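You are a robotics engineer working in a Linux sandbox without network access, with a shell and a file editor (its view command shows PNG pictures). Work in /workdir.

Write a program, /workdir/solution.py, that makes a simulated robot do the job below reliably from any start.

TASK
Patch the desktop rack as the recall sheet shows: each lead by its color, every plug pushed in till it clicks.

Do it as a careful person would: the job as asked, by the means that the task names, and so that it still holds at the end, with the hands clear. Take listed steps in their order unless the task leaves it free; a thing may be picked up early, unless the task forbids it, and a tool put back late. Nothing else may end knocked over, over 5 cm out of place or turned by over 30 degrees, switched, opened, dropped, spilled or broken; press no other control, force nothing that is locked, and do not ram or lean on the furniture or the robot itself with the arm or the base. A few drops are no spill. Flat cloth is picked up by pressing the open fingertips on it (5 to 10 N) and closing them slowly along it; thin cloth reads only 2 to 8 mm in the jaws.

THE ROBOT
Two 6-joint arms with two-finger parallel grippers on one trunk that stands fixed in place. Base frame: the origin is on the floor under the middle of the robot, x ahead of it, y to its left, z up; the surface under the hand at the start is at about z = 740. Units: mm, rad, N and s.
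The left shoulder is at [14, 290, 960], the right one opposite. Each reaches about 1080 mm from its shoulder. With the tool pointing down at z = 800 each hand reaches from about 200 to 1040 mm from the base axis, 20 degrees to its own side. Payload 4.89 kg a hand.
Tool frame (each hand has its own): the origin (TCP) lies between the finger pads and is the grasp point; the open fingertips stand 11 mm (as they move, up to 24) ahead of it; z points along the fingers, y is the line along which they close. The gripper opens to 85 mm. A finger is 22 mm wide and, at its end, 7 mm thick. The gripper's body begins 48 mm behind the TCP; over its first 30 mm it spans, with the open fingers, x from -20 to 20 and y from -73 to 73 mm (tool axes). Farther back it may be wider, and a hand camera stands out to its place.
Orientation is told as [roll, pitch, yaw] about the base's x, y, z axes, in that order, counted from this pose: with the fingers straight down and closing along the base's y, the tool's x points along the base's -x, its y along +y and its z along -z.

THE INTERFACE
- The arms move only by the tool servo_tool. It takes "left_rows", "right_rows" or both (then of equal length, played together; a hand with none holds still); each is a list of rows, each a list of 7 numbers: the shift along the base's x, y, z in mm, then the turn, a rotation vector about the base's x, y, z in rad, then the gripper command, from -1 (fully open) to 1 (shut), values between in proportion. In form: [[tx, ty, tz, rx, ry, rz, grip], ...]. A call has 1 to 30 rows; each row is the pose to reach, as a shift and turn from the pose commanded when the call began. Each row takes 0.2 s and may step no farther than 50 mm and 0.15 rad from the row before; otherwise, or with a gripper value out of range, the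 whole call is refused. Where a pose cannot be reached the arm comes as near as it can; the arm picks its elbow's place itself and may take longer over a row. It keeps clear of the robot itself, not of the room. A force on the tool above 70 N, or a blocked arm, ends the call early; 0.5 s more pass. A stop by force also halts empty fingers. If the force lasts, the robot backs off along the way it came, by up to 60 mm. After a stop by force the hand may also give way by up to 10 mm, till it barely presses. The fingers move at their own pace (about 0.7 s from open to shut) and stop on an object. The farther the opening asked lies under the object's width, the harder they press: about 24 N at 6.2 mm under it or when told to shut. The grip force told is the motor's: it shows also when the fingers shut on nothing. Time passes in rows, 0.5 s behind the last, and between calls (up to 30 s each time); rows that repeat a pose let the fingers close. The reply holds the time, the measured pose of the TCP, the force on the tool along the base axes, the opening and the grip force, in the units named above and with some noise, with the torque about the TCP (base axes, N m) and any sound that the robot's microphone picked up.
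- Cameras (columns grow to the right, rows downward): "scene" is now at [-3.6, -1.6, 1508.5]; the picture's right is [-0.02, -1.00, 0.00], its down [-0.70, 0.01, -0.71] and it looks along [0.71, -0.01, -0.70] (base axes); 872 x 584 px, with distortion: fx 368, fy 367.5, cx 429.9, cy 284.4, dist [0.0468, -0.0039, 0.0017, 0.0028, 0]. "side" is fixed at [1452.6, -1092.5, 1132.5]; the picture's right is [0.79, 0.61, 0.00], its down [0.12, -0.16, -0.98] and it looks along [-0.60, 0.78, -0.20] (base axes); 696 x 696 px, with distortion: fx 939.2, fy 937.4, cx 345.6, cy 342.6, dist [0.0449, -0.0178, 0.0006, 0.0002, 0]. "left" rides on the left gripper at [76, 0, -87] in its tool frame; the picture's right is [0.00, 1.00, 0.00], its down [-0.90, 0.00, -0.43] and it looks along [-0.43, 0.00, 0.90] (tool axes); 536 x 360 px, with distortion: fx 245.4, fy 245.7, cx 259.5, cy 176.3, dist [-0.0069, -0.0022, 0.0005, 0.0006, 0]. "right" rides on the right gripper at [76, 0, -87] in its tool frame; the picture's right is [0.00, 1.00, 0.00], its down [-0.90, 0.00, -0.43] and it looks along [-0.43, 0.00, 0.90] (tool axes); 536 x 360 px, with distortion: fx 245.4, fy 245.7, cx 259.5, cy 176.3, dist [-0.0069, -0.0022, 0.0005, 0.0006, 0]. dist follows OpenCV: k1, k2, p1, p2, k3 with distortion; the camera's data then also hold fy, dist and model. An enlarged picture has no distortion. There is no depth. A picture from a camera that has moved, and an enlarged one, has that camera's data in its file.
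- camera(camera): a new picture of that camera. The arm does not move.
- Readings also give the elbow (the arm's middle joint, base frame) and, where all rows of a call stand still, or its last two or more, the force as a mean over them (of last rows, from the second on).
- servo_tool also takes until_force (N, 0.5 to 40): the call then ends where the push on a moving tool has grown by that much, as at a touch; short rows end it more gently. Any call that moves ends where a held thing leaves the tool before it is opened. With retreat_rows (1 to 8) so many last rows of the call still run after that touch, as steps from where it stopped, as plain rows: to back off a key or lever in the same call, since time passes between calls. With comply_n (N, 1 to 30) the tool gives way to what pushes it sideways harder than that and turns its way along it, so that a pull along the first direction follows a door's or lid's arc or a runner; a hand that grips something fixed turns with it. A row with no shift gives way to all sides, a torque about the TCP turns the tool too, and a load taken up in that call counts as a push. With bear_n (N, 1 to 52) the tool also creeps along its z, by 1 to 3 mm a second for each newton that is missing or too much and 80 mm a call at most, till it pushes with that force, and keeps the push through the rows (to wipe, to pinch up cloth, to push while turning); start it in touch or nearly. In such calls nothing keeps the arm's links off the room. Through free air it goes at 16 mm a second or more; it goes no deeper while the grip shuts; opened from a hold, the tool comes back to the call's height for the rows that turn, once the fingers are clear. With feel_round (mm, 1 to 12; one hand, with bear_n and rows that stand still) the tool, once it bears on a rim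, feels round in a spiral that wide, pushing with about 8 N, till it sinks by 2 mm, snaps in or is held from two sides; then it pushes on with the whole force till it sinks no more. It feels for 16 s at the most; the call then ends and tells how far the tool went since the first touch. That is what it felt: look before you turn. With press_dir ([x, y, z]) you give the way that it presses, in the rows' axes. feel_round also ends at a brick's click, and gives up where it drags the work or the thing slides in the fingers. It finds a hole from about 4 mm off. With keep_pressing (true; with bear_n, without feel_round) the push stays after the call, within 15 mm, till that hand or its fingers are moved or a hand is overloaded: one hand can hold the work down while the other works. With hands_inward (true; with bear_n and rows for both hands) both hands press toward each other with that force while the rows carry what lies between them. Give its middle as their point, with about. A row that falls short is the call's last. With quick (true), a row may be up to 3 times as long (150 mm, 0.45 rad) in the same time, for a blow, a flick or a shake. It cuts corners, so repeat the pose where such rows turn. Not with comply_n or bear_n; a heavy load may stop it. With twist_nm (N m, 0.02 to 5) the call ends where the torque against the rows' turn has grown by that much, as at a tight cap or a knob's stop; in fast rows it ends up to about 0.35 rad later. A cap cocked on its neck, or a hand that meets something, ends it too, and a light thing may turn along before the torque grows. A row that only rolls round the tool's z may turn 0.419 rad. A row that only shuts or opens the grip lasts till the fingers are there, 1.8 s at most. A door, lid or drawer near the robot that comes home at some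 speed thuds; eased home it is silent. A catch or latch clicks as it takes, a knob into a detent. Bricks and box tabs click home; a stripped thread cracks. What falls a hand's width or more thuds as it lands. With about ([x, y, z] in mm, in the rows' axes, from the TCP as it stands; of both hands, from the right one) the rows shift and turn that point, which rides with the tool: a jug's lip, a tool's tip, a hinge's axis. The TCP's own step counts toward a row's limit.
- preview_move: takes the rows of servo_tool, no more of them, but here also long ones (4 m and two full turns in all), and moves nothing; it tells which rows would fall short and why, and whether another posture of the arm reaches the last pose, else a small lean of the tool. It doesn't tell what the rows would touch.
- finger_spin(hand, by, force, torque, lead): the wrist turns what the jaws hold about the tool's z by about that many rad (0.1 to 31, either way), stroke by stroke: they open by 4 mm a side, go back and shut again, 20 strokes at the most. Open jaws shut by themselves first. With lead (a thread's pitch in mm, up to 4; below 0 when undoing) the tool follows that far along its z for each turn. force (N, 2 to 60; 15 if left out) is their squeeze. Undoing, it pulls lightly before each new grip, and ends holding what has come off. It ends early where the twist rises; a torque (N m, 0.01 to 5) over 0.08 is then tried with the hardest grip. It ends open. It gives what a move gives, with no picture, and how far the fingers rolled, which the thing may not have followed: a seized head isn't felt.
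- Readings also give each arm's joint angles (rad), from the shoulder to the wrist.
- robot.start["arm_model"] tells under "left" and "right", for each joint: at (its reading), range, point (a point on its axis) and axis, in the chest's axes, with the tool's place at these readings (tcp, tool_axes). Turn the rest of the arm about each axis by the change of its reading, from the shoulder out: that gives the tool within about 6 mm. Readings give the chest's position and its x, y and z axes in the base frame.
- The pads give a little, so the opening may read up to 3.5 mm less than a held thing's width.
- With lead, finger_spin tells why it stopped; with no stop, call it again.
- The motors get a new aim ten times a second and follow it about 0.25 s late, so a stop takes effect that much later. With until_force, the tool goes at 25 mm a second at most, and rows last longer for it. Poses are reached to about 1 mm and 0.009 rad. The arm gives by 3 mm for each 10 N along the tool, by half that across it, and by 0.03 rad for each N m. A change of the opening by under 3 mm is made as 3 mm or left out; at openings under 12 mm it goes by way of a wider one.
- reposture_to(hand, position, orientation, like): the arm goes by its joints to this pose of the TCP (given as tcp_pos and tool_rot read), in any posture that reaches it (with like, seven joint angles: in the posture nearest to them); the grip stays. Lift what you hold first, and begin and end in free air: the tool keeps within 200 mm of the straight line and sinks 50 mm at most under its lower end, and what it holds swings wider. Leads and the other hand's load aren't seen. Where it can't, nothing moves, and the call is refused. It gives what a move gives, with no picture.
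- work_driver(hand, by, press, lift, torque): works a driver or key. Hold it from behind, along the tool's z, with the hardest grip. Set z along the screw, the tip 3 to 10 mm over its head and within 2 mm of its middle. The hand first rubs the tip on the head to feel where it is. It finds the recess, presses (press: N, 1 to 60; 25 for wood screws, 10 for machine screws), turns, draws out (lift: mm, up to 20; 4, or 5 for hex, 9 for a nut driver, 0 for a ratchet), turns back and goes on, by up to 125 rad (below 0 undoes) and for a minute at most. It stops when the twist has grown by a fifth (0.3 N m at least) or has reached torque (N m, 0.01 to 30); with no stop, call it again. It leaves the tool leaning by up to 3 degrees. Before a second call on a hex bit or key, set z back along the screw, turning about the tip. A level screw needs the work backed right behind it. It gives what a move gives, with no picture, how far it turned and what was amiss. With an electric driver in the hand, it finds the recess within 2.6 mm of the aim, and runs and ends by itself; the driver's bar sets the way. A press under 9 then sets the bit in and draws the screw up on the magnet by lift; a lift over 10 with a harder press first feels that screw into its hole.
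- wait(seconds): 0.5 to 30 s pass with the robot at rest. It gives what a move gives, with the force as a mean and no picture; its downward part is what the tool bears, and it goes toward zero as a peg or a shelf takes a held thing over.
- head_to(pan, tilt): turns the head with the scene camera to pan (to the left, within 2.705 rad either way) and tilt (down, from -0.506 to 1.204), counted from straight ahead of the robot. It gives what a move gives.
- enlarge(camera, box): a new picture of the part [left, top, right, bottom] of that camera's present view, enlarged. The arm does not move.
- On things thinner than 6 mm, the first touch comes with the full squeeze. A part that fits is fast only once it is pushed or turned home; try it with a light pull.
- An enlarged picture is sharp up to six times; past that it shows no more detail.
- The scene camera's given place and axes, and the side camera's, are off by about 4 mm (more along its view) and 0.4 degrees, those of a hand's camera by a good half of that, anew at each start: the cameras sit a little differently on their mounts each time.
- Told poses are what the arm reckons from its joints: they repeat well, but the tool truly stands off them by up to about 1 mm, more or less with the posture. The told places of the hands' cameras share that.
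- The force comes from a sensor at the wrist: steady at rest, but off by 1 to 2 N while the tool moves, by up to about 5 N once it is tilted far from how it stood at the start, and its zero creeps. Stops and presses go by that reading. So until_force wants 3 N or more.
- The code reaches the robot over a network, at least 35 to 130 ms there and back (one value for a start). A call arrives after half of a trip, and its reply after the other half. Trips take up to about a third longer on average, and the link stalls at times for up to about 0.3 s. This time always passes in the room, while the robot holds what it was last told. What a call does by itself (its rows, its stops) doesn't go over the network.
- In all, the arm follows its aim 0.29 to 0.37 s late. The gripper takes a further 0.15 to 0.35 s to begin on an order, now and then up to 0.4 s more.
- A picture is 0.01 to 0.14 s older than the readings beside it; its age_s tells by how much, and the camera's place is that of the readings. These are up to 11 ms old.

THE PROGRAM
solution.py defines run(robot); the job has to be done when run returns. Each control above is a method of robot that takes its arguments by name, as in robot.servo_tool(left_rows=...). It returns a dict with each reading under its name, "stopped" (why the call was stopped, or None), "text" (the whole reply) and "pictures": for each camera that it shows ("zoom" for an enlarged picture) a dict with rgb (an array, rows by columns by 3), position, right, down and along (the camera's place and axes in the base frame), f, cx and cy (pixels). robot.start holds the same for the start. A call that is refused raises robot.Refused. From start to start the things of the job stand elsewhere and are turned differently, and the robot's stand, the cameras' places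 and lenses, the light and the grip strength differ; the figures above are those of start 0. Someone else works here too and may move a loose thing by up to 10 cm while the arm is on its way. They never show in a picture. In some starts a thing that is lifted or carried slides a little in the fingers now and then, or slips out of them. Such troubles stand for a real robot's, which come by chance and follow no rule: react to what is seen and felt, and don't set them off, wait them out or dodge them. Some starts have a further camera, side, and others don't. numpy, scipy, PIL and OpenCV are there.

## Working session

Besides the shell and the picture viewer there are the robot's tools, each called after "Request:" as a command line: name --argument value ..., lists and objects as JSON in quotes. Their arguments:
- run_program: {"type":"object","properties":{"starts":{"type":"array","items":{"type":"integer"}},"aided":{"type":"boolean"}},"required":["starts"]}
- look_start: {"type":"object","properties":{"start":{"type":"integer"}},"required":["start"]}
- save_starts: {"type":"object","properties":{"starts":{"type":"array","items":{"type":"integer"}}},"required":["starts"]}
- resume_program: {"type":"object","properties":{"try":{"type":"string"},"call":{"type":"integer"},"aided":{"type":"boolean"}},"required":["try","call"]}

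Start 0 reads:
time: 0.0
left_tcp_pos: [550.4, 104.9, 1063.2]
left_tool_rot: [0.0, 0.0, -0.001]
left_contact_force: [0.0, 0.0, 0.0]
left_ft_torque: [0.0, 0.0, 0.0]
left_width: 85.1
left_grasp_force: 0.0
left_joint angles: [0.339, 0.194, 0.0, 1.562, 1.756, 1.571, 0.337]
left_elbow: [135.0, 385.8, 1377.0]
right_tcp_pos: [554.5, -320.7, 1120.5]
right_tool_rot: [0.0, 0.0, 0.0]
right_contact_force: [0.0, 0.0, 0.0]
right_ft_torque: [0.0, 0.0, 0.0]
right_width: 85.1
right_grasp_force: 0.1
right_joint angles: [-0.07, -0.012, 0.0, 1.641, 1.628, 1.571, -0.07]
right_elbow: [55.0, -412.9, 1384.8]
chest position: [0.0, 0.1, 960.1]
chest axes: [[1.0, 0.0, 0.0], [0.0, 1.0, 0.0], [0.0, 0.0, 1.0]]
head pan, tilt: [-0.019, 0.782]
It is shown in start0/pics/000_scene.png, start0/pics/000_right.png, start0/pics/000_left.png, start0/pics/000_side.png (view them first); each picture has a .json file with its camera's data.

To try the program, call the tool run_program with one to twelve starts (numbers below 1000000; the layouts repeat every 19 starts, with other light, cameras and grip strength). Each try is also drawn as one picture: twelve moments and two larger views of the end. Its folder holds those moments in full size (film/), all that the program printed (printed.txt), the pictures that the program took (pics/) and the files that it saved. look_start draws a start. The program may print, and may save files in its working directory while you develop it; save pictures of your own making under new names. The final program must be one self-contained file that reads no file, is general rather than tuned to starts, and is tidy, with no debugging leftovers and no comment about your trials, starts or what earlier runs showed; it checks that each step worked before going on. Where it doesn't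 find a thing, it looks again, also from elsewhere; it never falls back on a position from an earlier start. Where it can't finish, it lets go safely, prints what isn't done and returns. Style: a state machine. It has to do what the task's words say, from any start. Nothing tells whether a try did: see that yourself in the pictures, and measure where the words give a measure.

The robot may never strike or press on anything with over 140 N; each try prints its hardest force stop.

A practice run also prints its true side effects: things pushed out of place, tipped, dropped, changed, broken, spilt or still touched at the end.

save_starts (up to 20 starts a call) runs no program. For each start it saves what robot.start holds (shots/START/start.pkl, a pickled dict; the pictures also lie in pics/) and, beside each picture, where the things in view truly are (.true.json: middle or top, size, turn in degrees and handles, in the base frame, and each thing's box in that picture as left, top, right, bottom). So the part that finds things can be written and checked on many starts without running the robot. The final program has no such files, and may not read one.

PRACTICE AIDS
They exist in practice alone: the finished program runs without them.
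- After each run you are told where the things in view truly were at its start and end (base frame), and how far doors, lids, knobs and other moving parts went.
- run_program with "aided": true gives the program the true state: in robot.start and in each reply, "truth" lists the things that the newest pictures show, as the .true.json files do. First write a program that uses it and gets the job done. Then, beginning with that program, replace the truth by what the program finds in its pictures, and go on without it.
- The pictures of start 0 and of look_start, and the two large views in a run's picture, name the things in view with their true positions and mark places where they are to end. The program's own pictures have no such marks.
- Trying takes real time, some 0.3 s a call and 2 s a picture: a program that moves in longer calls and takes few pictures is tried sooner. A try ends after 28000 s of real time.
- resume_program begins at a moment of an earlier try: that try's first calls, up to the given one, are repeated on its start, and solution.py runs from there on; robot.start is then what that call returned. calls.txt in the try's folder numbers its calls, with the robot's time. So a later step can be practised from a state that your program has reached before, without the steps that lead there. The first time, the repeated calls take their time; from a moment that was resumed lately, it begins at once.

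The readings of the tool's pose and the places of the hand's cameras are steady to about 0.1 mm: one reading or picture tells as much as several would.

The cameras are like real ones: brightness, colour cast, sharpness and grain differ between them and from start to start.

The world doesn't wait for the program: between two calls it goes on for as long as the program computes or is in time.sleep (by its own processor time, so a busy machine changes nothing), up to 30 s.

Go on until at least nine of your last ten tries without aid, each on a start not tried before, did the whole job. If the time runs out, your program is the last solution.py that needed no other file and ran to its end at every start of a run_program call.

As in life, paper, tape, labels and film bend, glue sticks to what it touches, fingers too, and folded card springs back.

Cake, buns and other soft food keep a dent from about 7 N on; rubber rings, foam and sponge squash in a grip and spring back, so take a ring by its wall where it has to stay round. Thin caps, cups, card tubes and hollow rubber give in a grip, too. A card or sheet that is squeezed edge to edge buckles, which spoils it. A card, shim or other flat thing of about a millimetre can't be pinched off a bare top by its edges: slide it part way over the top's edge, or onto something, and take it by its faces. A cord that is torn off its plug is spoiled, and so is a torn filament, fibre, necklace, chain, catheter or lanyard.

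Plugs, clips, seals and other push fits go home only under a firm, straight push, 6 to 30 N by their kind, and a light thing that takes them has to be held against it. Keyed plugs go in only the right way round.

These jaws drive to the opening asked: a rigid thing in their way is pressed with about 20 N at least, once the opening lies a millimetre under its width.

```bash
cd /workdir; ls -laR . | head -50; cat start0/pics/*.json; nproc; free -g; python3 -c "import cv2, scipy, numpy; print(cv2.__version__, scipy.__version__, numpy.__version__)"
```

```text
.:
total 16
drwxr-xr-x  4 agent agent 4096 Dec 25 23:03 .
drwxr-xr-x 22 root  root  4096 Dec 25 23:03 ..
drwxr-xr-x  2 agent agent 4096 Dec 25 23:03 pics
drwxr-xr-x  3 agent agent 4096 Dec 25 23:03 start0

./pics:
total 8
drwxr-xr-x 2 agent agent 4096 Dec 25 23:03 .
drwxr-xr-x 4 agent agent 4096 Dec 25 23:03 ..

./start0:
total 12
drwxr-xr-x 3 agent agent 4096 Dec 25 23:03 .
drwxr-xr-x 4 agent agent 4096 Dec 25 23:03 ..
drwxr-xr-x 2 agent agent 4096 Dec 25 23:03 pics

./start0/pics:
total 2016
drwxr-xr-x 2 agent agent   4096 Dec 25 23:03 .
drwxr-xr-x 3 agent agent   4096 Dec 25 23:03 ..
-rw-r--r-- 1 agent agent    270 Jan  1  1970 000_left.json
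-rw-r--r-- 1 agent agent 323197 Jan  1  1970 000_left.png
-rw-r--r-- 1 agent agent    271 Jan  1  1970 000_right.json
-rw-r--r-- 1 agent agent 248740 Jan  1  1970 000_right.png
-rw-r--r-- 1 agent agent    273 Jan  1  1970 000_scene.json
-rw-r--r-- 1 agent agent 748042 Jan  1  1970 000_scene.png
-rw-r--r-- 1 agent agent    276 Jan  1  1970 000_side.json
-rw-r--r-- 1 agent agent 716458 Jan  1  1970 000_side.png
{"position": [474.7, 104.1, 1149.5], "right": [0.0005, 1.0, -0.0011], "down": [0.9031, 0.0, 0.4294], "along": [0.4294, -0.0012, -0.9031], "f": 245.4, "cx": 259.5, "cy": 176.3, "fy": 245.7, "dist": [-0.0069, -0.0022, 0.0005, 0.0006, 0], "model": "radial", "age_s": 0.046}{"position": [478.8, -320.8, 1207.7], "right": [-0.0008, 1.0, -0.0], "down": [0.9026, 0.0006, 0.4305], "along": [0.4305, 0.0003, -0.9026], "f": 245.4, "cx": 259.5, "cy": 176.3, "fy": 245.7, "dist": [-0.0069, -0.0022, 0.0005, 0.0006, 0], "model": "radial", "age_s": 0.047}{"position": [-3.6, -1.6, 1508.5], "right": [-0.0194, -0.9998, 0.0], "down": [-0.7043, 0.0137, -0.7097], "along": [0.7096, -0.0138, -0.7045], "f": 368.0, "cx": 429.9, "cy": 284.4, "fy": 367.5, "dist": [0.0468, -0.0039, 0.0017, 0.0028, 0], "model": "radial", "age_s": 0.049}{"position": [1452.6, -1092.5, 1132.5], "right": [0.7918, 0.6108, 0.0], "down": [0.1224, -0.1586, -0.9797], "along": [-0.5984, 0.7758, -0.2004], "f": 939.2, "cx": 345.6, "cy": 342.6, "fy": 937.4, "dist": [0.0449, -0.0178, 0.0006, 0.0002, 0], "model": "radial", "age_s": 0.114}2
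               total        used        free      shared  buff/cache   available
Mem:               3           0           3           0           0           3
Swap:              0           0           0
4.12.0 1.16.1 2.3.5
```

View /workdir/start0/pics/000_scene.png

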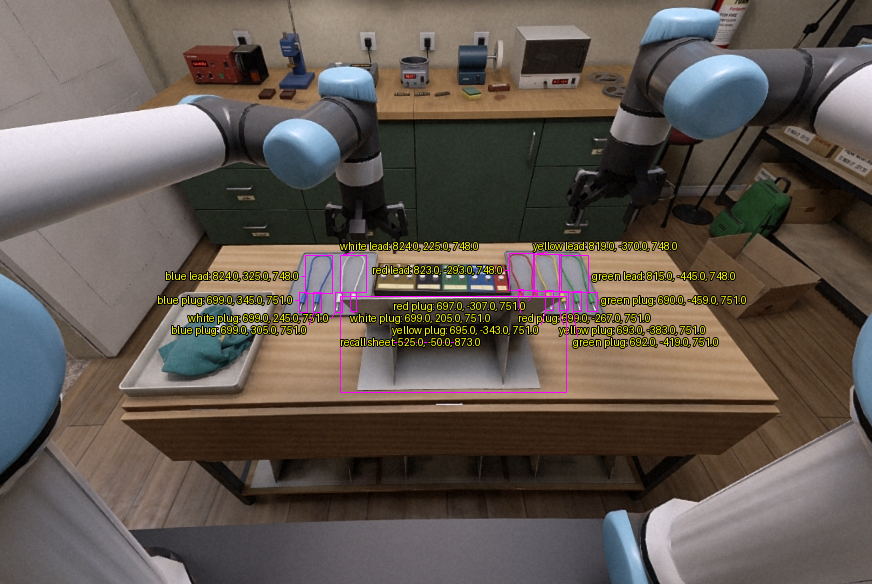

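View /workdir/start0/pics/000_right.png

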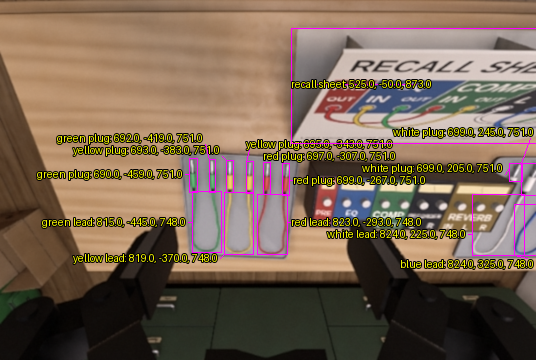

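View /workdir/start0/pics/000_left.png

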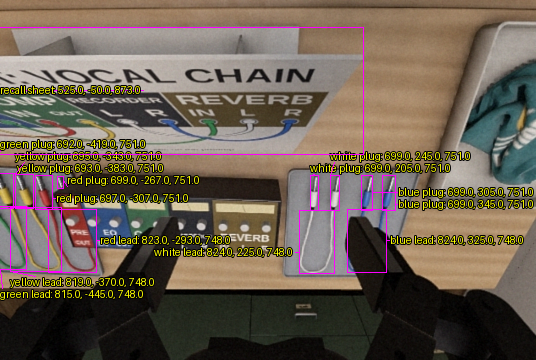

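View /workdir/start0/pics/000_side.png

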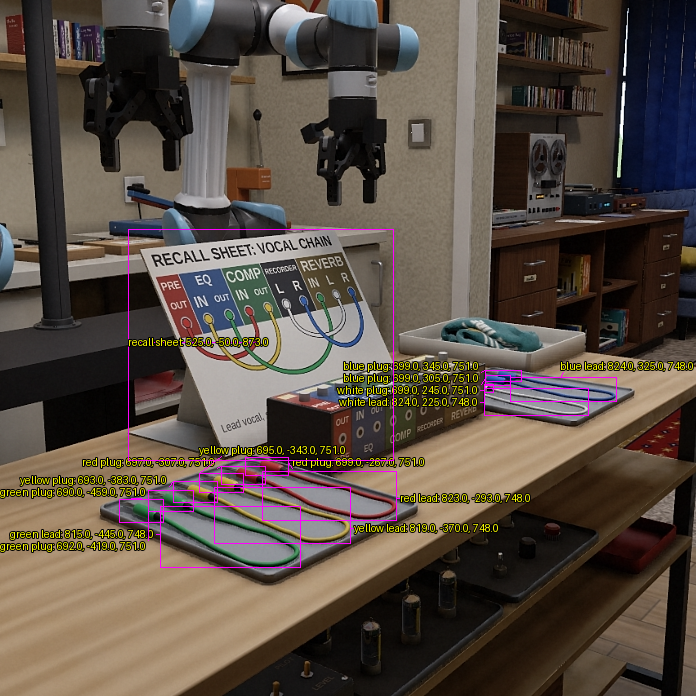

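Request:
save_starts --starts '[0,1,2,3,4,5,6,7,8,9,10,11,12,13,14,15,16,17,18]'

```text
shots/0: start.pkl, pics/000_scene.true.json, pics/000_right.true.json, pics/000_left.true.json, pics/000_side.true.json
shots/1: start.pkl, pics/000_scene.true.json, pics/000_right.true.json, pics/000_left.true.json, pics/000_side.true.json
shots/2: start.pkl, pics/000_scene.true.json, pics/000_right.true.json, pics/000_left.true.json, pics/000_side.true.json
shots/3: start.pkl, pics/000_scene.true.json, pics/000_right.true.json, pics/000_left.true.json, pics/000_side.true.json
shots/4: start.pkl, pics/000_scene.true.json, pics/000_right.true.json, pics/000_left.true.json, pics/000_side.true.json
shots/5: start.pkl, pics/000_scene.true.json, pics/000_right.true.json, pics/000_left.true.json, pics/000_side.true.json
shots/6: start.pkl, pics/000_scene.true.json, pics/000_right.true.json, pics/000_left.true.json, pics/000_side.true.json
shots/7: start.pkl, pics/000_scene.true.json, pics/000_right.true.json, pics/000_left.true.json, pics/000_side.true.json
shots/8: start.pkl, pics/000_scene.true.json, pics/000_right.true.json, pics/000_left.true.json, pics/000_side.true.json
shots/9: start.pkl, pics/000_scene.true.json, pics/000_right.true.json, pics/000_left.true.json, pics/000_side.true.json
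shots/10: start.pkl, pics/000_scene.true.json, pics/000_right.true.json, pics/000_left.true.json, pics/000_side.true.json
shots/11: start.pkl, pics/000_scene.true.json, pics/000_right.true.json, pics/000_left.true.json, pics/000_side.true.json
shots/12: start.pkl, pics/000_scene.true.json, pics/000_right.true.json, pics/000_left.true.json, pics/000_side.true.json
shots/13: start.pkl, pics/000_scene.true.json, pics/000_right.true.json, pics/000_left.true.json, pics/000_side.true.json
shots/14: start.pkl, pics/000_scene.true.json, pics/000_right.true.json, pics/000_left.true.json, pics/000_side.true.json
shots/15: start.pkl, pics/000_scene.true.json, pics/000_right.true.json, pics/000_left.true.json, pics/000_side.true.json
shots/16: start.pkl, pics/000_scene.true.json, pics/000_right.true.json, pics/000_left.true.json, pics/000_side.true.json
shots/17: start.pkl, pics/000_scene.true.json, pics/000_right.true.json, pics/000_left.true.json, pics/000_side.true.json
shots/18: start.pkl, pics/000_scene.true.json, pics/000_right.true.json, pics/000_left.true.json, pics/000_side.true.json
```

```bash
cd /workdir; ls -R shots/0; cat shots/0/pics/000_scene.true.json; echo; python3 -c "
import pickle
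d=pickle.load(open('shots/0/start.pkl','rb'))
for k,v in d.items():
    if k=='pictures':
        for c,p in v.items(): print(c,{a:(b if a!='rgb' else b.shape) for a,b in p.items()})
    else: print(k,':',v)
"
```

```text
shots/0:
pics
start.pkl

shots/0/pics:
000_left.json
000_left.png
000_left.true.json
000_right.json
000_right.png
000_right.true.json
000_scene.json
000_scene.png
000_scene.true.json
000_side.json
000_side.png
000_side.true.json
{"time_s": 0.0, "things": [{"name": "red lead", "centre": [823.0, -293.0, 748.0], "corners": [[733.0, -269.0, 751.0], [731.0, -309.0, 751.0], [894.0, -315.0, 747.0], [895.0, -271.0, 747.0]], "top_z": 751.0, "box": [509, 253, 534, 290]}, {"name": "red plug", "centre": [697.0, -307.0, 751.0], "size": [13.0, 13.0, 72.0], "yaw": 87.0, "tilt": 90, "foot_top_z": [745.0, 758.0], "box": [532, 290, 537, 296]}, {"name": "red plug", "centre": [699.0, -267.0, 751.0], "size": [13.0, 13.0, 72.0], "yaw": 87.0, "tilt": 90, "foot_top_z": [745.0, 758.0], "box": [518, 289, 523, 296]}, {"name": "yellow lead", "centre": [819.0, -370.0, 748.0], "corners": [[729.0, -345.0, 751.0], [727.0, -385.0, 751.0], [888.0, -398.0, 747.0], [889.0, -350.0, 747.0]], "top_z": 751.0, "box": [533, 254, 561, 291]}, {"name": "yellow plug", "centre": [693.0, -383.0, 751.0], "size": [13.0, 13.0, 72.0], "yaw": 87.0, "tilt": 90, "foot_top_z": [745.0, 758.0], "box": [559, 291, 568, 310]}, {"name": "yellow plug", "centre": [695.0, -343.0, 751.0], "size": [13.0, 13.0, 72.0], "yaw": 87.0, "tilt": 90, "foot_top_z": [745.0, 758.0], "box": [545, 290, 553, 310]}, {"name": "green lead", "centre": [815.0, -445.0, 748.0], "corners": [[726.0, -421.0, 751.0], [724.0, -460.0, 751.0], [889.0, -469.0, 747.0], [888.0, -430.0, 747.0]], "top_z": 751.0, "box": [559, 255, 588, 292]}, {"name":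 "green plug", "centre": [690.0, -459.0, 751.0], "size": [13.0, 13.0, 72.0], "yaw": 87.0, "tilt": 90, "foot_top_z": [745.0, 758.0], "box": [587, 292, 597, 311]}, {"name": "green plug", "centre": [692.0, -419.0, 751.0], "size": [13.0, 13.0, 72.0], "yaw": 87.0, "tilt": 90, "foot_top_z": [745.0, 758.0], "box": [573, 291, 581, 311]}, {"name": "white lead", "centre": [824.0, 225.0, 748.0], "corners": [[733.0, 245.0, 751.0], [733.0, 205.0, 751.0], [898.0, 204.0, 747.0], [896.0, 243.0, 747.0]], "top_z": 751.0, "box": [340, 255, 366, 292]}, {"name": "white plug", "centre": [699.0, 205.0, 751.0], "size": [13.0, 13.0, 72.0], "yaw": 90.0, "tilt": 90, "foot_top_z": [745.0, 758.0], "box": [350, 292, 356, 311]}, {"name": "white plug", "centre": [699.0, 245.0, 751.0], "size": [13.0, 13.0, 72.0], "yaw": 90.0, "tilt": 90, "foot_top_z": [745.0, 758.0], "box": [335, 292, 342, 312]}, {"name": "blue lead", "centre": [824.0, 325.0, 748.0], "corners": [[895.0, 351.0, 747.0], [733.0, 345.0, 751.0], [733.0, 305.0, 751.0], [895.0, 307.0, 747.0]], "top_z": 751.0, "box": [305, 255, 332, 293]}, {"name": "blue plug", "centre": [699.0, 305.0, 751.0], "size": [13.0, 13.0, 72.0], "yaw": 90.0, "tilt": 90, "foot_top_z": [745.0, 758.0], "box": [313, 292, 321, 312]}, {"name": "blue plug", "centre": [699.0, 345.0, 751.0], "size": [13.0, 13.0, 72.0], "yaw": 90.0, "tilt": 90, "foot_top_z": [745.0, 758.0], "box": [299, 292, 307, 312]}, {"name": "recall sheet", "centre": [525.0, -50.0, 873.0], "size": [420.0, 193.0, 265.0], "yaw": 90.0, "tilt": 0, "foot_top_z": [740.0, 1005.0], "box": [340, 296, 566, 392]}]}
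stopped : None
text : time: 0.0
left_tcp_pos: [550.4, 104.9, 1063.2]
left_tool_rot: [0.0, 0.0, -0.001]
left_contact_force: [0.0, 0.0, 0.0]
left_ft_torque: [0.0, 0.0, 0.0]
left_width: 85.1
left_grasp_force: 0.0
left_joint angles: [0.339, 0.194, 0.0, 1.562, 1.756, 1.571, 0.337]
left_elbow: [135.0, 385.8, 1377.0]
right_tcp_pos: [554.5, -320.7, 1120.5]
right_tool_rot: [0.0, 0.0, 0.0]
right_contact_force: [0.0, 0.0, 0.0]
right_ft_torque: [0.0, 0.0, 0.0]
right_width: 85.1
right_grasp_force: 0.1
right_joint angles: [-0.07, -0.012, 0.0, 1.641, 1.628, 1.571, -0.07]
right_elbow: [55.0, -412.9, 1384.8]
chest position: [0.0, 0.1, 960.1]
chest axes: [[1.0, 0.0, 0.0], [0.0, 1.0, 0.0], [0.0, 0.0, 1.0]]
head pan, tilt: [-0.019, 0.782]
time : 0.0
left_tcp_pos : [550.4, 104.9, 1063.2]
left_tool_rot : [0.0, 0.0, -0.001]
left_contact_force : [0.0, 0.0, 0.0]
left_ft_torque : [0.0, 0.0, 0.0]
left_width : 85.1
left_grasp_force : 0.0
left_joint angles : [0.339, 0.194, 0.0, 1.562, 1.756, 1.571, 0.337]
left_elbow : [135.0, 385.8, 1377.0]
right_tcp_pos : [554.5, -320.7, 1120.5]
right_tool_rot : [0.0, 0.0, 0.0]
right_contact_force : [0.0, 0.0, 0.0]
right_ft_torque : [0.0, 0.0, 0.0]
right_width : 85.1
right_grasp_force : 0.1
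right_joint angles : [-0.07, -0.012, 0.0, 1.641, 1.628, 1.571, -0.07]
right_elbow : [55.0, -412.9, 1384.8]
chest position : [0.0, 0.1, 960.1]
chest axes : [[1.0, 0.0, 0.0], [0.0, 1.0, 0.0], [0.0, 0.0, 1.0]]
head pan, tilt : [-0.019, 0.782]
scene {'position': array([  -3.6,   -1.6, 1508.5]), 'right': array([-0.0194, -0.9998,  0.    ]), 'down': array([-0.7043,  0.0137, -0.7097]), 'along': array([ 0.7096, -0.0138, -0.7045]), 'f': 368.0, 'cx': 429.9, 'cy': 284.4, 'fy': 367.5, 'dist': array([ 0.0468, -0.0039,  0.0017,  0.0028,  0.    ]), 'model': 'radial', 'age_s': 0.049, 'rgb': (584, 872, 3)}
right {'position': array([ 478.8, -320.8, 1207.7]), 'right': array([-8.e-04,  1.e+00, -0.e+00]), 'down': array([9.026e-01, 6.000e-04, 4.305e-01]), 'along': array([ 4.305e-01,  3.000e-04, -9.026e-01]), 'f': 245.4, 'cx': 259.5, 'cy': 176.3, 'fy': 245.7, 'dist': array([-0.0069, -0.0022,  0.0005,  0.0006,  0.    ]), 'model': 'radial', 'age_s': 0.047, 'rgb': (360, 536, 3)}
left {'position': array([ 474.7,  104.1, 1149.5]), 'right': array([ 5.0e-04,  1.0e+00, -1.1e-03]), 'down': array([0.9031, 0.    , 0.4294]), 'along': array([ 0.4294, -0.0012, -0.9031]), 'f': 245.4, 'cx': 259.5, 'cy': 176.3, 'fy': 245.7, 'dist': array([-0.0069, -0.0022,  0.0005,  0.0006,  0.    ]), 'model': 'radial', 'age_s': 0.046, 'rgb': (360, 536, 3)}
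side {'position': array([ 1452.6, -1092.5,  1132.5]), 'right': array([0.7918, 0.6108, 0.    ]), 'down': array([ 0.1224, -0.1586, -0.9797]), 'along': array([-0.5984,  0.7758, -0.2004]), 'f': 939.2, 'cx': 345.6, 'cy': 342.6, 'fy': 937.4, 'dist': array([ 0.0449, -0.0178,  0.0006,  0.0002,  0.    ]), 'model': 'radial', 'age_s': 0.114, 'rgb': (696, 696, 3)}
arm_model : {'left': {'at': [0.33912, 0.19373, 0.0, 1.56155, 1.7551, 1.56992, 0.3372], 'range': [[-2.96706, 2.96706], [-1.65806, 1.95477], [0.0, 0.0], [0.03491, 2.86234], [-1.15192, 4.76475], [-2.96706, 2.96706], [-3.05433, 3.05433]], 'point': [[60.0, 420.0, 0.0], [14.1, 289.9, 0.0], [14.1, 289.9, 0.0], [134.9, 386.2, 417.0], [498.3, 258.0, 345.1], [456.0, 138.2, 345.1], [550.3, 104.9, 245.1]], 'axis': [[0.0, 0.0, -1.0], [0.3326, 0.9431, 0.0], [0.0, 0.0, 0.0], [0.3326, 0.9431, 0.0], [-0.3326, -0.9431, 0.0], [0.9431, -0.3326, -0.0002], [0.0005, 0.0007, 1.0]], 'slides': [False, False, False, False, False, False, False], 'tcp': [550.2, 104.8, 103.1], 'tool_axes': [[-1.0, 0.0019, 0.0005], [0.0019, 1.0, -0.0007], [-0.0005, -0.0007, -1.0]]}, 'right': {'at': [-0.07069, -0.01239, 0.0, 1.64009, 1.62822, 1.5708, -0.07034], 'range': [[-2.96706, 2.96706], [-1.65806, 1.95477], [0.0, 0.0], [0.03491, 2.86234], [-1.15192, 4.76475], [-2.96706, 2.96706], [-3.05433, 3.05433]], 'point': [[60.0, -420.0, 0.0], [69.7, -282.3, 0.0], [69.7, -282.3, 0.0], [55.2, -412.6, 425.0], [445.6, -440.3, 402.7], [454.6, -313.6, 402.7], [554.4, -320.7, 302.8]], 'axis': [[0.0, 0.0, 1.0], [0.0706, 0.9975, 0.0], [0.0, 0.0, 0.0], [0.0706, 0.9975, 0.0], [-0.0706, -0.9975, 0.0], [-0.9975, 0.0706, -0.0006], [0.0006, 0.0, -1.0]], 'slides': [False, False, False, False, False, False, False], 'tcp': [554.5, -320.7, 160.7], 'tool_axes': [[-1.0, 0.0003, -0.0006], [0.0003,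 1.0, 0.0], [0.0006, 0.0, -1.0]]}}
```

```bash
cd /workdir; mkdir -p view; cat > mont.py <<'E'
import sys, cv2, numpy as np
def mont(files, out, cols, scale=1.0, labels=None):
    ims=[cv2.imread(f) if isinstance(f,str) else f for f in files]
    ims=[cv2.resize(i,None,fx=scale,fy=scale,interpolation=cv2.INTER_AREA if scale<1 else cv2.INTER_CUBIC) if scale!=1 else i.copy() for i in ims]
    h=max(i.shape[0] for i in ims); w=max(i.shape[1] for i in ims)
    rows=(len(ims)+cols-1)//cols
    M=np.zeros((rows*h,cols*w,3),np.uint8)
    for k,i in enumerate(ims):
        r,c=divmod(k,cols); M[r*h:r*h+i.shape[0],c*w:c*w+i.shape[1]]=i
        lab=labels[k] if labels else (files[k][-28:] if isinstance(files[k],str) else str(k))
        cv2.putText(M,str(lab),(c*w+3,r*h+14),cv2.FONT_HERSHEY_SIMPLEX,0.45,(0,255,255),1)
    cv2.imwrite(out,M)
if __name__=='__main__':
    mont(sys.argv[4:],sys.argv[1],int(sys.argv[2]),float(sys.argv[3]))
E
python3 - <<'E'
import json,glob,pickle,os
for s in range(19):
    T={}
    for f in glob.glob(f'shots/{s}/pics/*.true.json'):
        for t in json.load(open(f))['things']:
            T[(t['name'],tuple(t['centre']))]=t
    d=pickle.load(open(f'shots/{s}/start.pkl','rb'))
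    print('---',s,d['left_tcp_pos'],d['right_tcp_pos'],d['chest position'],d['head pan, tilt'],list(d['pictures']), d['pictures']['left']['f'], d['pictures']['left']['rgb'].shape)
    for k,t in sorted(T.items()):
        if 'lead' in k[0]: continue
        print('  ',t['name'],t['centre'],t.get('size'),t.get('yaw'),end=';')
    print()
E
python3 mont.py view/m.png 3 0.75 shots/{1,2,3,4,5,6,7,8,9}/pics/000_scene.png
```

```text
--- 0 [550.4, 104.9, 1063.2] [554.5, -320.7, 1120.5] [0.0, 0.1, 960.1] [-0.019, 0.782] ['scene', 'right', 'left', 'side'] 245.4 (360, 536, 3)
   blue plug [699.0, 305.0, 751.0] [13.0, 13.0, 72.0] 90.0;   blue plug [699.0, 345.0, 751.0] [13.0, 13.0, 72.0] 90.0;   green plug [690.0, -459.0, 751.0] [13.0, 13.0, 72.0] 87.0;   green plug [692.0, -419.0, 751.0] [13.0, 13.0, 72.0] 87.0;   recall sheet [525.0, -50.0, 873.0] [420.0, 193.0, 265.0] 90.0;   red plug [697.0, -307.0, 751.0] [13.0, 13.0, 72.0] 87.0;   red plug [699.0, -267.0, 751.0] [13.0, 13.0, 72.0] 87.0;   white plug [699.0, 205.0, 751.0] [13.0, 13.0, 72.0] 90.0;   white plug [699.0, 245.0, 751.0] [13.0, 13.0, 72.0] 90.0;   yellow plug [693.0, -383.0, 751.0] [13.0, 13.0, 72.0] 87.0;   yellow plug [695.0, -343.0, 751.0] [13.0, 13.0, 72.0] 87.0;
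--- 1 [538.3, 155.6, 1091.8] [556.9, -307.4, 1054.6] [-0.0, -0.1, 960.0] [-0.159, 0.771] ['scene', 'right', 'left', 'side'] 245.4 (360, 536, 3)
   blue plug [799.0, 255.0, 751.0] [13.0, 13.0, 72.0] 90.0;   blue plug [799.0, 295.0, 751.0] [13.0, 13.0, 72.0] 90.0;   green plug [803.0, -533.0, 751.0] [13.0, 13.0, 72.0] 90.0;   green plug [803.0, -493.0, 751.0] [13.0, 13.0, 72.0] 90.0;   recall sheet [624.0, -105.0, 873.0] [420.0, 193.0, 265.0] 90.0;   red plug [802.0, -381.0, 751.0] [13.0, 13.0, 72.0] 90.0;   red plug [802.0, -341.0, 751.0] [13.0, 13.0, 72.0] 91.0;   white plug [799.0, 155.0, 751.0] [13.0, 13.0, 72.0] 90.0;   white plug [799.0, 195.0, 751.0] [13.0, 13.0, 72.0] 90.0;   yellow plug [802.0, -417.0, 751.0] [13.0, 13.0, 72.0] 90.0;   yellow plug [803.0, -457.0, 751.0] [13.0, 13.0, 72.0] 90.0;
--- 2 [584.5, 273.5, 1088.0] [541.4, -261.6, 1018.9] [0.0, -0.0, 960.0] [0.08, 0.773] ['scene', 'right', 'left', 'side'] 245.4 (360, 536, 3)
   blue plug [699.0, 405.0, 751.0] [13.0, 13.0, 72.0] 90.0;   blue plug [699.0, 445.0, 751.0] [13.0, 13.0, 72.0] 90.0;   green plug [706.0, -333.0, 751.0] [13.0, 13.0, 72.0] 93.0;   green plug [708.0, -373.0, 751.0] [13.0, 13.0, 72.0] 93.0;   recall sheet [525.0, 50.0, 873.0] [420.0, 193.0, 265.0] 90.0;   red plug [698.0, -181.0, 751.0] [13.0, 13.0, 72.0] 93.0;   red plug [700.0, -221.0, 751.0] [13.0, 13.0, 72.0] 93.0;   white plug [699.0, 305.0, 751.0] [13.0, 13.0, 72.0] 90.0;   white plug [699.0, 345.0, 751.0] [13.0, 13.0, 72.0] 90.0;   yellow plug [702.0, -257.0, 751.0] [13.0, 13.0, 72.0] 93.0;   yellow plug [704.0, -297.0, 751.0] [13.0, 13.0, 72.0] 93.0;
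--- 3 [567.2, 197.1, 1056.7] [616.1, -294.5, 1051.2] [-0.1, -0.1, 959.9] [-0.091, 0.763] ['scene', 'right', 'left', 'side'] 245.4 (360, 536, 3)
   blue plug [756.0, 306.0, 751.0] [13.0, 13.0, 72.0] 89.0;   blue plug [756.0, 346.0, 751.0] [13.0, 13.0, 72.0] 89.0;   green plug [762.0, -455.0, 751.0] [13.0, 13.0, 72.0] 99.0;   green plug [768.0, -495.0, 751.0] [13.0, 13.0, 72.0] 99.0;   recall sheet [575.0, -50.0, 873.0] [420.0, 193.0, 265.0] 90.0;   red plug [738.0, -305.0, 751.0] [13.0, 13.0, 72.0] 99.0;   red plug [744.0, -345.0, 751.0] [13.0, 13.0, 72.0] 99.0;   white plug [753.0, 206.0, 751.0] [13.0, 13.0, 72.0] 89.0;   white plug [754.0, 246.0, 751.0] [13.0, 13.0, 72.0] 89.0;   yellow plug [750.0, -380.0, 751.0] [13.0, 13.0, 72.0] 99.0;   yellow plug [756.0, -420.0, 751.0] [13.0, 13.0, 72.0] 99.0;
--- 4 [506.0, 239.7, 1070.6] [651.0, -165.6, 1016.0] [0.1, -0.1, 960.1] [0.115, 0.702] ['scene', 'right', 'left', 'side'] 245.4 (360, 536, 3)
   blue plug [849.0, 455.0, 751.0] [13.0, 13.0, 72.0] 90.0;   blue plug [849.0, 495.0, 751.0] [13.0, 13.0, 72.0] 90.0;   green plug [856.0, -315.0, 751.0] [13.0, 13.0, 72.0] 90.0;   green plug [856.0, -275.0, 751.0] [13.0, 13.0, 72.0] 90.0;   recall sheet [675.0, 100.0, 873.0] [420.0, 193.0, 265.0] 90.0;   red plug [855.0, -163.0, 751.0] [13.0, 13.0, 72.0] 90.0;   red plug [855.0, -123.0, 751.0] [13.0, 13.0, 72.0] 90.0;   white plug [849.0, 355.0, 751.0] [13.0, 13.0, 72.0] 90.0;   white plug [849.0, 395.0, 751.0] [13.0, 13.0, 72.0] 90.0;   yellow plug [855.0, -199.0, 751.0] [13.0, 13.0, 72.0] 90.0;   yellow plug [856.0, -239.0, 751.0] [13.0, 13.0, 72.0] 90.0;
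--- 5 [653.6, 334.2, 1060.3] [511.0, -230.0, 1080.7] [0.0, 0.0, 960.0] [-0.031, 0.792] ['scene', 'right', 'left', 'side'] 245.4 (360, 536, 3)
   blue plug [699.0, 405.0, 751.0] [13.0, 13.0, 72.0] 90.0;   blue plug [699.0, 445.0, 751.0] [13.0, 13.0, 72.0] 90.0;   green plug [691.0, -377.0, 751.0] [13.0, 13.0, 72.0] 91.0;   green plug [691.0, -337.0, 751.0] [13.0, 13.0, 72.0] 91.0;   red plug [688.0, -185.0, 751.0] [13.0, 13.0, 72.0] 91.0;   red plug [689.0, -225.0, 751.0] [13.0, 13.0, 72.0] 91.0;   white plug [699.0, 305.0, 751.0] [13.0, 13.0, 72.0] 90.0;   white plug [699.0, 345.0, 751.0] [13.0, 13.0, 72.0] 90.0;   yellow plug [689.0, -261.0, 751.0] [13.0, 13.0, 72.0] 91.0;   yellow plug [690.0, -301.0, 751.0] [13.0, 13.0, 72.0] 91.0;
--- 6 [602.7, 153.7, 1059.0] [544.6, -326.8, 1036.6] [0.1, 0.1, 960.2] [-0.12, 0.78] ['scene', 'right', 'left', 'side'] 245.4 (360, 536, 3)
   blue plug [799.0, 305.0, 751.0] [13.0, 13.0, 72.0] 90.0;   blue plug [799.0, 345.0, 751.0] [13.0, 13.0, 72.0] 90.0;   green plug [799.0, -471.0, 751.0] [13.0, 13.0, 72.0] 90.0;   green plug [799.0, -431.0, 751.0] [13.0, 13.0, 72.0] 90.0;   recall sheet [625.0, -50.0, 873.0] [420.0, 193.0, 265.0] 90.0;   red plug [799.0, -319.0, 751.0] [13.0, 13.0, 72.0] 90.0;   red plug [799.0, -279.0, 751.0] [13.0, 13.0, 72.0] 90.0;   white plug [799.0, 205.0, 751.0] [13.0, 13.0, 72.0] 90.0;   white plug [799.0, 245.0, 751.0] [13.0, 13.0, 72.0] 90.0;   yellow plug [799.0, -395.0, 751.0] [13.0, 13.0, 72.0] 90.0;   yellow plug [799.0, -355.0, 751.0] [13.0, 13.0, 72.0] 90.0;
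--- 7 [531.3, 178.6, 1090.9] [580.2, -409.7, 1014.6] [0.0, 0.0, 960.0] [-0.14, 0.806] ['scene', 'right', 'left', 'side'] 245.4 (360, 536, 3)
   blue plug [749.0, 305.0, 751.0] [13.0, 13.0, 72.0] 90.0;   blue plug [749.0, 345.0, 751.0] [13.0, 13.0, 72.0] 90.0;   green plug [742.0, -478.0, 751.0] [13.0, 13.0, 72.0] 89.0;   green plug [743.0, -438.0, 751.0] [13.0, 13.0, 72.0] 89.0;   recall sheet [575.0, -50.0, 873.0] [420.0, 193.0, 265.0] 90.0;   red plug [745.0, -326.0, 751.0] [13.0, 13.0, 72.0] 89.0;   red plug [746.0, -286.0, 751.0] [13.0, 13.0, 72.0] 89.0;   white plug [749.0, 205.0, 751.0] [13.0, 13.0, 72.0] 90.0;   white plug [749.0, 245.0, 751.0] [13.0, 13.0, 72.0] 90.0;   yellow plug [744.0, -402.0, 751.0] [13.0, 13.0, 72.0] 89.0;   yellow plug [744.0, -362.0, 751.0] [13.0, 13.0, 72.0] 89.0;
--- 8 [542.2, 141.9, 1120.0] [578.6, -310.6, 1034.1] [-0.0, -0.2, 959.9] [-0.077, 0.497] ['scene', 'right', 'left', 'side'] 245.4 (360, 536, 3)
   blue plug [849.0, 355.0, 751.0] [13.0, 13.0, 72.0] 90.0;   blue plug [849.0, 395.0, 751.0] [13.0, 13.0, 72.0] 90.0;   green plug [848.0, -428.0, 751.0] [13.0, 13.0, 72.0] 89.0;   green plug [849.0, -388.0, 751.0] [13.0, 13.0, 72.0] 89.0;   recall sheet [675.0, 0.0, 873.0] [420.0, 193.0, 265.0] 90.0;   red plug [852.0, -276.0, 751.0] [13.0, 13.0, 72.0] 89.0;   red plug [853.0, -236.0, 751.0] [13.0, 13.0, 72.0] 89.0;   white plug [849.0, 255.0, 751.0] [13.0, 13.0, 72.0] 90.0;   white plug [849.0, 295.0, 751.0] [13.0, 13.0, 72.0] 90.0;   yellow plug [850.0, -352.0, 751.0] [13.0, 13.0, 72.0] 89.0;   yellow plug [851.0, -312.0, 751.0] [13.0, 13.0, 72.0] 89.0;
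--- 9 [535.1, 166.7, 1032.6] [600.1, -447.7, 1080.7] [0.0, 0.1, 959.8] [-0.052, 0.759] ['scene', 'right', 'left', 'side'] 245.4 (360, 536, 3)
   blue plug [749.0, 305.0, 751.0] [13.0, 13.0, 72.0] 90.0;   blue plug [749.0, 345.0, 751.0] [13.0, 13.0, 72.0] 90.0;   green plug [739.0, -478.0, 751.0] [13.0, 13.0, 72.0] 88.0;   green plug [741.0, -438.0, 751.0] [13.0, 13.0, 72.0] 88.0;   recall sheet [575.0, -50.0, 873.0] [420.0, 193.0, 265.0] 90.0;   red plug [745.0, -326.0, 751.0] [13.0, 13.0, 72.0] 88.0;   red plug [747.0, -286.0, 751.0] [13.0, 13.0, 72.0] 88.0;   white plug [749.0, 205.0, 751.0] [13.0, 13.0, 72.0] 90.0;   white plug [749.0, 245.0, 751.0] [13.0, 13.0, 72.0] 90.0;   yellow plug [742.0, -402.0, 751.0] [13.0, 13.0, 72.0] 88.0;   yellow plug [744.0, -362.0, 751.0] [13.0, 13.0, 72.0] 88.0;
--- 10 [623.2, 259.5, 1101.4] [667.3, -335.8, 1066.6] [0.0, 0.0, 960.1] [0.066, 0.545] ['scene', 'right', 'left', 'side'] 245.4 (360, 536, 3)
   blue plug [848.0, 404.0, 751.0] [13.0, 13.0, 72.0] 90.0;   blue plug [848.0, 444.0, 751.0] [13.0, 13.0, 72.0] 90.0;   green plug [852.0, -336.0, 751.0] [13.0, 13.0, 72.0] 92.0;   green plug [854.0, -376.0, 751.0] [13.0, 13.0, 72.0] 92.0;   recall sheet [675.0, 50.0, 873.0] [420.0, 193.0, 265.0] 90.0;   red plug [847.0, -184.0, 751.0] [13.0, 13.0, 72.0] 92.0;   red plug [848.0, -224.0, 751.0] [13.0, 13.0, 72.0] 92.0;   white plug [847.0, 304.0, 751.0] [13.0, 13.0, 72.0] 90.0;   white plug [847.0, 344.0, 751.0] [13.0, 13.0, 72.0] 90.0;   yellow plug [849.0, -260.0, 751.0] [13.0, 13.0, 72.0] 92.0;   yellow plug [851.0, -300.0, 751.0] [13.0, 13.0, 72.0] 92.0;
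--- 11 [513.3, 226.1, 1112.4] [543.3, -278.9, 1054.5] [-0.0, -0.1, 960.0] [-0.016, 0.527] ['scene', 'right', 'left', 'side'] 245.4 (360, 536, 3)
   blue plug [799.0, 405.0, 751.0] [13.0, 13.0, 72.0] 90.0;   blue plug [799.0, 445.0, 751.0] [13.0, 13.0, 72.0] 90.0;   green plug [801.0, -331.0, 751.0] [13.0, 13.0, 72.0] 93.0;   green plug [803.0, -371.0, 751.0] [13.0, 13.0, 72.0] 93.0;   recall sheet [625.0, 50.0, 873.0] [420.0, 193.0, 265.0] 90.0;   red plug [791.0, -180.0, 751.0] [13.0, 13.0, 72.0] 94.0;   red plug [794.0, -220.0, 751.0] [13.0, 13.0, 72.0] 93.0;   white plug [799.0, 305.0, 751.0] [13.0, 13.0, 72.0] 90.0;   white plug [799.0, 345.0, 751.0] [13.0, 13.0, 72.0] 90.0;   yellow plug [796.0, -256.0, 751.0] [13.0, 13.0, 72.0] 93.0;   yellow plug [798.0, -295.0, 751.0] [13.0, 13.0, 72.0] 93.0;
--- 12 [544.7, 132.8, 1086.3] [595.8, -391.8, 1070.7] [0.2, -0.0, 960.1] [-0.131, 0.768] ['scene', 'right', 'left', 'side'] 245.4 (360, 536, 3)
   blue plug [848.0, 303.0, 751.0] [13.0, 13.0, 72.0] 90.0;   blue plug [848.0, 343.0, 751.0] [13.0, 13.0, 72.0] 90.0;   green plug [849.0, -471.0, 751.0] [13.0, 13.0, 72.0] 90.0;   green plug [849.0, -431.0, 751.0] [13.0, 13.0, 72.0] 90.0;   recall sheet [675.0, -50.0, 873.0] [420.0, 193.0, 265.0] 90.0;   red plug [849.0, -319.0, 751.0] [13.0, 13.0, 72.0] 90.0;   red plug [849.0, -279.0, 751.0] [13.0, 13.0, 72.0] 90.0;   white plug [849.0, 203.0, 751.0] [13.0, 13.0, 72.0] 90.0;   white plug [849.0, 243.0, 751.0] [13.0, 13.0, 72.0] 90.0;   yellow plug [849.0, -395.0, 751.0] [13.0, 13.0, 72.0] 90.0;   yellow plug [849.0, -355.0, 751.0] [13.0, 13.0, 72.0] 90.0;
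--- 13 [562.0, 310.4, 1035.9] [617.9, -244.9, 1092.9] [0.2, 0.1, 960.0] [0.031, 0.775] ['scene', 'right', 'left', 'side'] 245.4 (360, 536, 3)
   blue plug [739.0, 457.0, 751.0] [13.0, 13.0, 72.0] 90.0;   blue plug [739.0, 497.0, 751.0] [13.0, 13.0, 72.0] 90.0;   green plug [757.0, -298.0, 751.0] [13.0, 13.0, 72.0] 92.0;   green plug [759.0, -338.0, 751.0] [13.0, 13.0, 72.0] 92.0;   recall sheet [575.0, 100.0, 873.0] [420.0, 193.0, 265.0] 90.0;   red plug [751.0, -146.0, 751.0] [13.0, 13.0, 72.0] 92.0;   red plug [752.0, -186.0, 751.0] [13.0, 13.0, 72.0] 92.0;   white plug [739.0, 357.0, 751.0] [13.0, 13.0, 72.0] 90.0;   white plug [739.0, 397.0, 751.0] [13.0, 13.0, 72.0] 90.0;   yellow plug [754.0, -222.0, 751.0] [13.0, 13.0, 72.0] 92.0;   yellow plug [755.0, -262.0, 751.0] [13.0, 13.0, 72.0] 92.0;
--- 14 [552.3, 93.8, 1096.4] [568.7, -330.1, 1109.0] [-0.1, 0.1, 960.0] [-0.094, 0.792] ['scene', 'right', 'left', 'side'] 245.4 (360, 536, 3)
   blue plug [699.0, 305.0, 751.0] [13.0, 13.0, 72.0] 90.0;   blue plug [699.0, 345.0, 751.0] [13.0, 13.0, 72.0] 90.0;   green plug [696.0, -438.0, 751.0] [13.0, 13.0, 72.0] 94.0;   green plug [699.0, -478.0, 751.0] [13.0, 13.0, 72.0] 93.0;   recall sheet [525.0, -50.0, 873.0] [420.0, 193.0, 265.0] 90.0;   red plug [687.0, -286.0, 751.0] [13.0, 13.0, 72.0] 94.0;   red plug [689.0, -326.0, 751.0] [13.0, 13.0, 72.0] 93.0;   white plug [699.0, 205.0, 751.0] [13.0, 13.0, 72.0] 90.0;   white plug [699.0, 245.0, 751.0] [13.0, 13.0, 72.0] 90.0;   yellow plug [692.0, -362.0, 751.0] [13.0, 13.0, 72.0] 94.0;   yellow plug [694.0, -402.0, 751.0] [13.0, 13.0, 72.0] 94.0;
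--- 15 [627.9, 183.4, 1063.1] [653.1, -354.0, 1104.9] [-0.1, -0.2, 960.2] [0.01, 0.752] ['scene', 'right', 'left', 'side'] 245.4 (360, 536, 3)
   blue plug [799.0, 355.0, 751.0] [13.0, 13.0, 72.0] 90.0;   blue plug [799.0, 395.0, 751.0] [13.0, 13.0, 72.0] 90.0;   green plug [799.0, -421.0, 751.0] [13.0, 13.0, 72.0] 90.0;   green plug [799.0, -381.0, 751.0] [13.0, 13.0, 72.0] 90.0;   recall sheet [625.0, 0.0, 873.0] [420.0, 193.0, 265.0] 90.0;   red plug [799.0, -269.0, 751.0] [13.0, 13.0, 72.0] 90.0;   red plug [799.0, -229.0, 751.0] [13.0, 13.0, 72.0] 90.0;   white plug [799.0, 255.0, 751.0] [13.0, 13.0, 72.0] 90.0;   white plug [799.0, 295.0, 751.0] [13.0, 13.0, 72.0] 90.0;   yellow plug [799.0, -345.0, 751.0] [13.0, 13.0, 72.0] 90.0;   yellow plug [799.0, -305.0, 751.0] [13.0, 13.0, 72.0] 90.0;
--- 16 [568.0, 285.1, 1097.0] [569.1, -176.3, 1081.8] [0.0, 0.1, 959.9] [-0.059, 0.606] ['scene', 'right', 'left', 'side'] 245.4 (360, 536, 3)
   blue plug [749.0, 405.0, 751.0] [13.0, 13.0, 72.0] 90.0;   blue plug [749.0, 445.0, 751.0] [13.0, 13.0, 72.0] 90.0;   green plug [737.0, -381.0, 751.0] [13.0, 13.0, 72.0] 90.0;   green plug [737.0, -341.0, 751.0] [13.0, 13.0, 72.0] 90.0;   recall sheet [575.0, 50.0, 873.0] [420.0, 193.0, 265.0] 90.0;   red plug [738.0, -229.0, 751.0] [13.0, 13.0, 72.0] 90.0;   red plug [738.0, -189.0, 751.0] [13.0, 13.0, 72.0] 90.0;   white plug [749.0, 305.0, 751.0] [13.0, 13.0, 72.0] 90.0;   white plug [749.0, 345.0, 751.0] [13.0, 13.0, 72.0] 90.0;   yellow plug [737.0, -305.0, 751.0] [13.0, 13.0, 72.0] 90.0;   yellow plug [737.0, -265.0, 751.0] [13.0, 13.0, 72.0] 90.0;
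--- 17 [520.8, 206.6, 1099.5] [603.6, -248.9, 1056.8] [0.1, -0.1, 960.1] [0.232, 0.679] ['scene', 'right', 'left', 'side'] 245.4 (360, 536, 3)
   blue plug [849.0, 405.0, 751.0] [13.0, 13.0, 72.0] 90.0;   blue plug [849.0, 445.0, 751.0] [13.0, 13.0, 72.0] 90.0;   green plug [839.0, -375.0, 751.0] [13.0, 13.0, 72.0] 87.0;   green plug [841.0, -335.0, 751.0] [13.0, 13.0, 72.0] 87.0;   recall sheet [675.0, 50.0, 873.0] [420.0, 193.0, 265.0] 90.0;   red plug [847.0, -223.0, 751.0] [13.0, 13.0, 72.0] 87.0;   red plug [849.0, -183.0, 751.0] [13.0, 13.0, 72.0] 87.0;   white plug [849.0, 305.0, 751.0] [13.0, 13.0, 72.0] 90.0;   white plug [849.0, 345.0, 751.0] [13.0, 13.0, 72.0] 90.0;   yellow plug [843.0, -299.0, 751.0] [13.0, 13.0, 72.0] 87.0;   yellow plug [845.0, -259.0, 751.0] [13.0, 13.0, 72.0] 87.0;
--- 18 [569.5, 249.7, 1049.4] [606.4, -170.8, 1042.5] [-0.0, 0.0, 959.9] [0.188, 0.625] ['scene', 'right', 'left', 'side'] 245.4 (360, 536, 3)
   blue plug [849.0, 455.0, 751.0] [13.0, 13.0, 72.0] 90.0;   blue plug [849.0, 495.0, 751.0] [13.0, 13.0, 72.0] 90.0;   green plug [849.0, -321.0, 751.0] [13.0, 13.0, 72.0] 90.0;   green plug [849.0, -281.0, 751.0] [13.0, 13.0, 72.0] 90.0;   recall sheet [675.0, 100.0, 873.0] [420.0, 193.0, 265.0] 90.0;   red plug [849.0, -169.0, 751.0] [13.0, 13.0, 72.0] 90.0;   red plug [849.0, -129.0, 751.0] [13.0, 13.0, 72.0] 90.0;   white plug [849.0, 355.0, 751.0] [13.0, 13.0, 72.0] 90.0;   white plug [849.0, 395.0, 751.0] [13.0, 13.0, 72.0] 90.0;   yellow plug [849.0, -245.0, 751.0] [13.0, 13.0, 72.0] 90.0;   yellow plug [849.0, -205.0, 751.0] [13.0, 13.0, 72.0] 90.0;
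```

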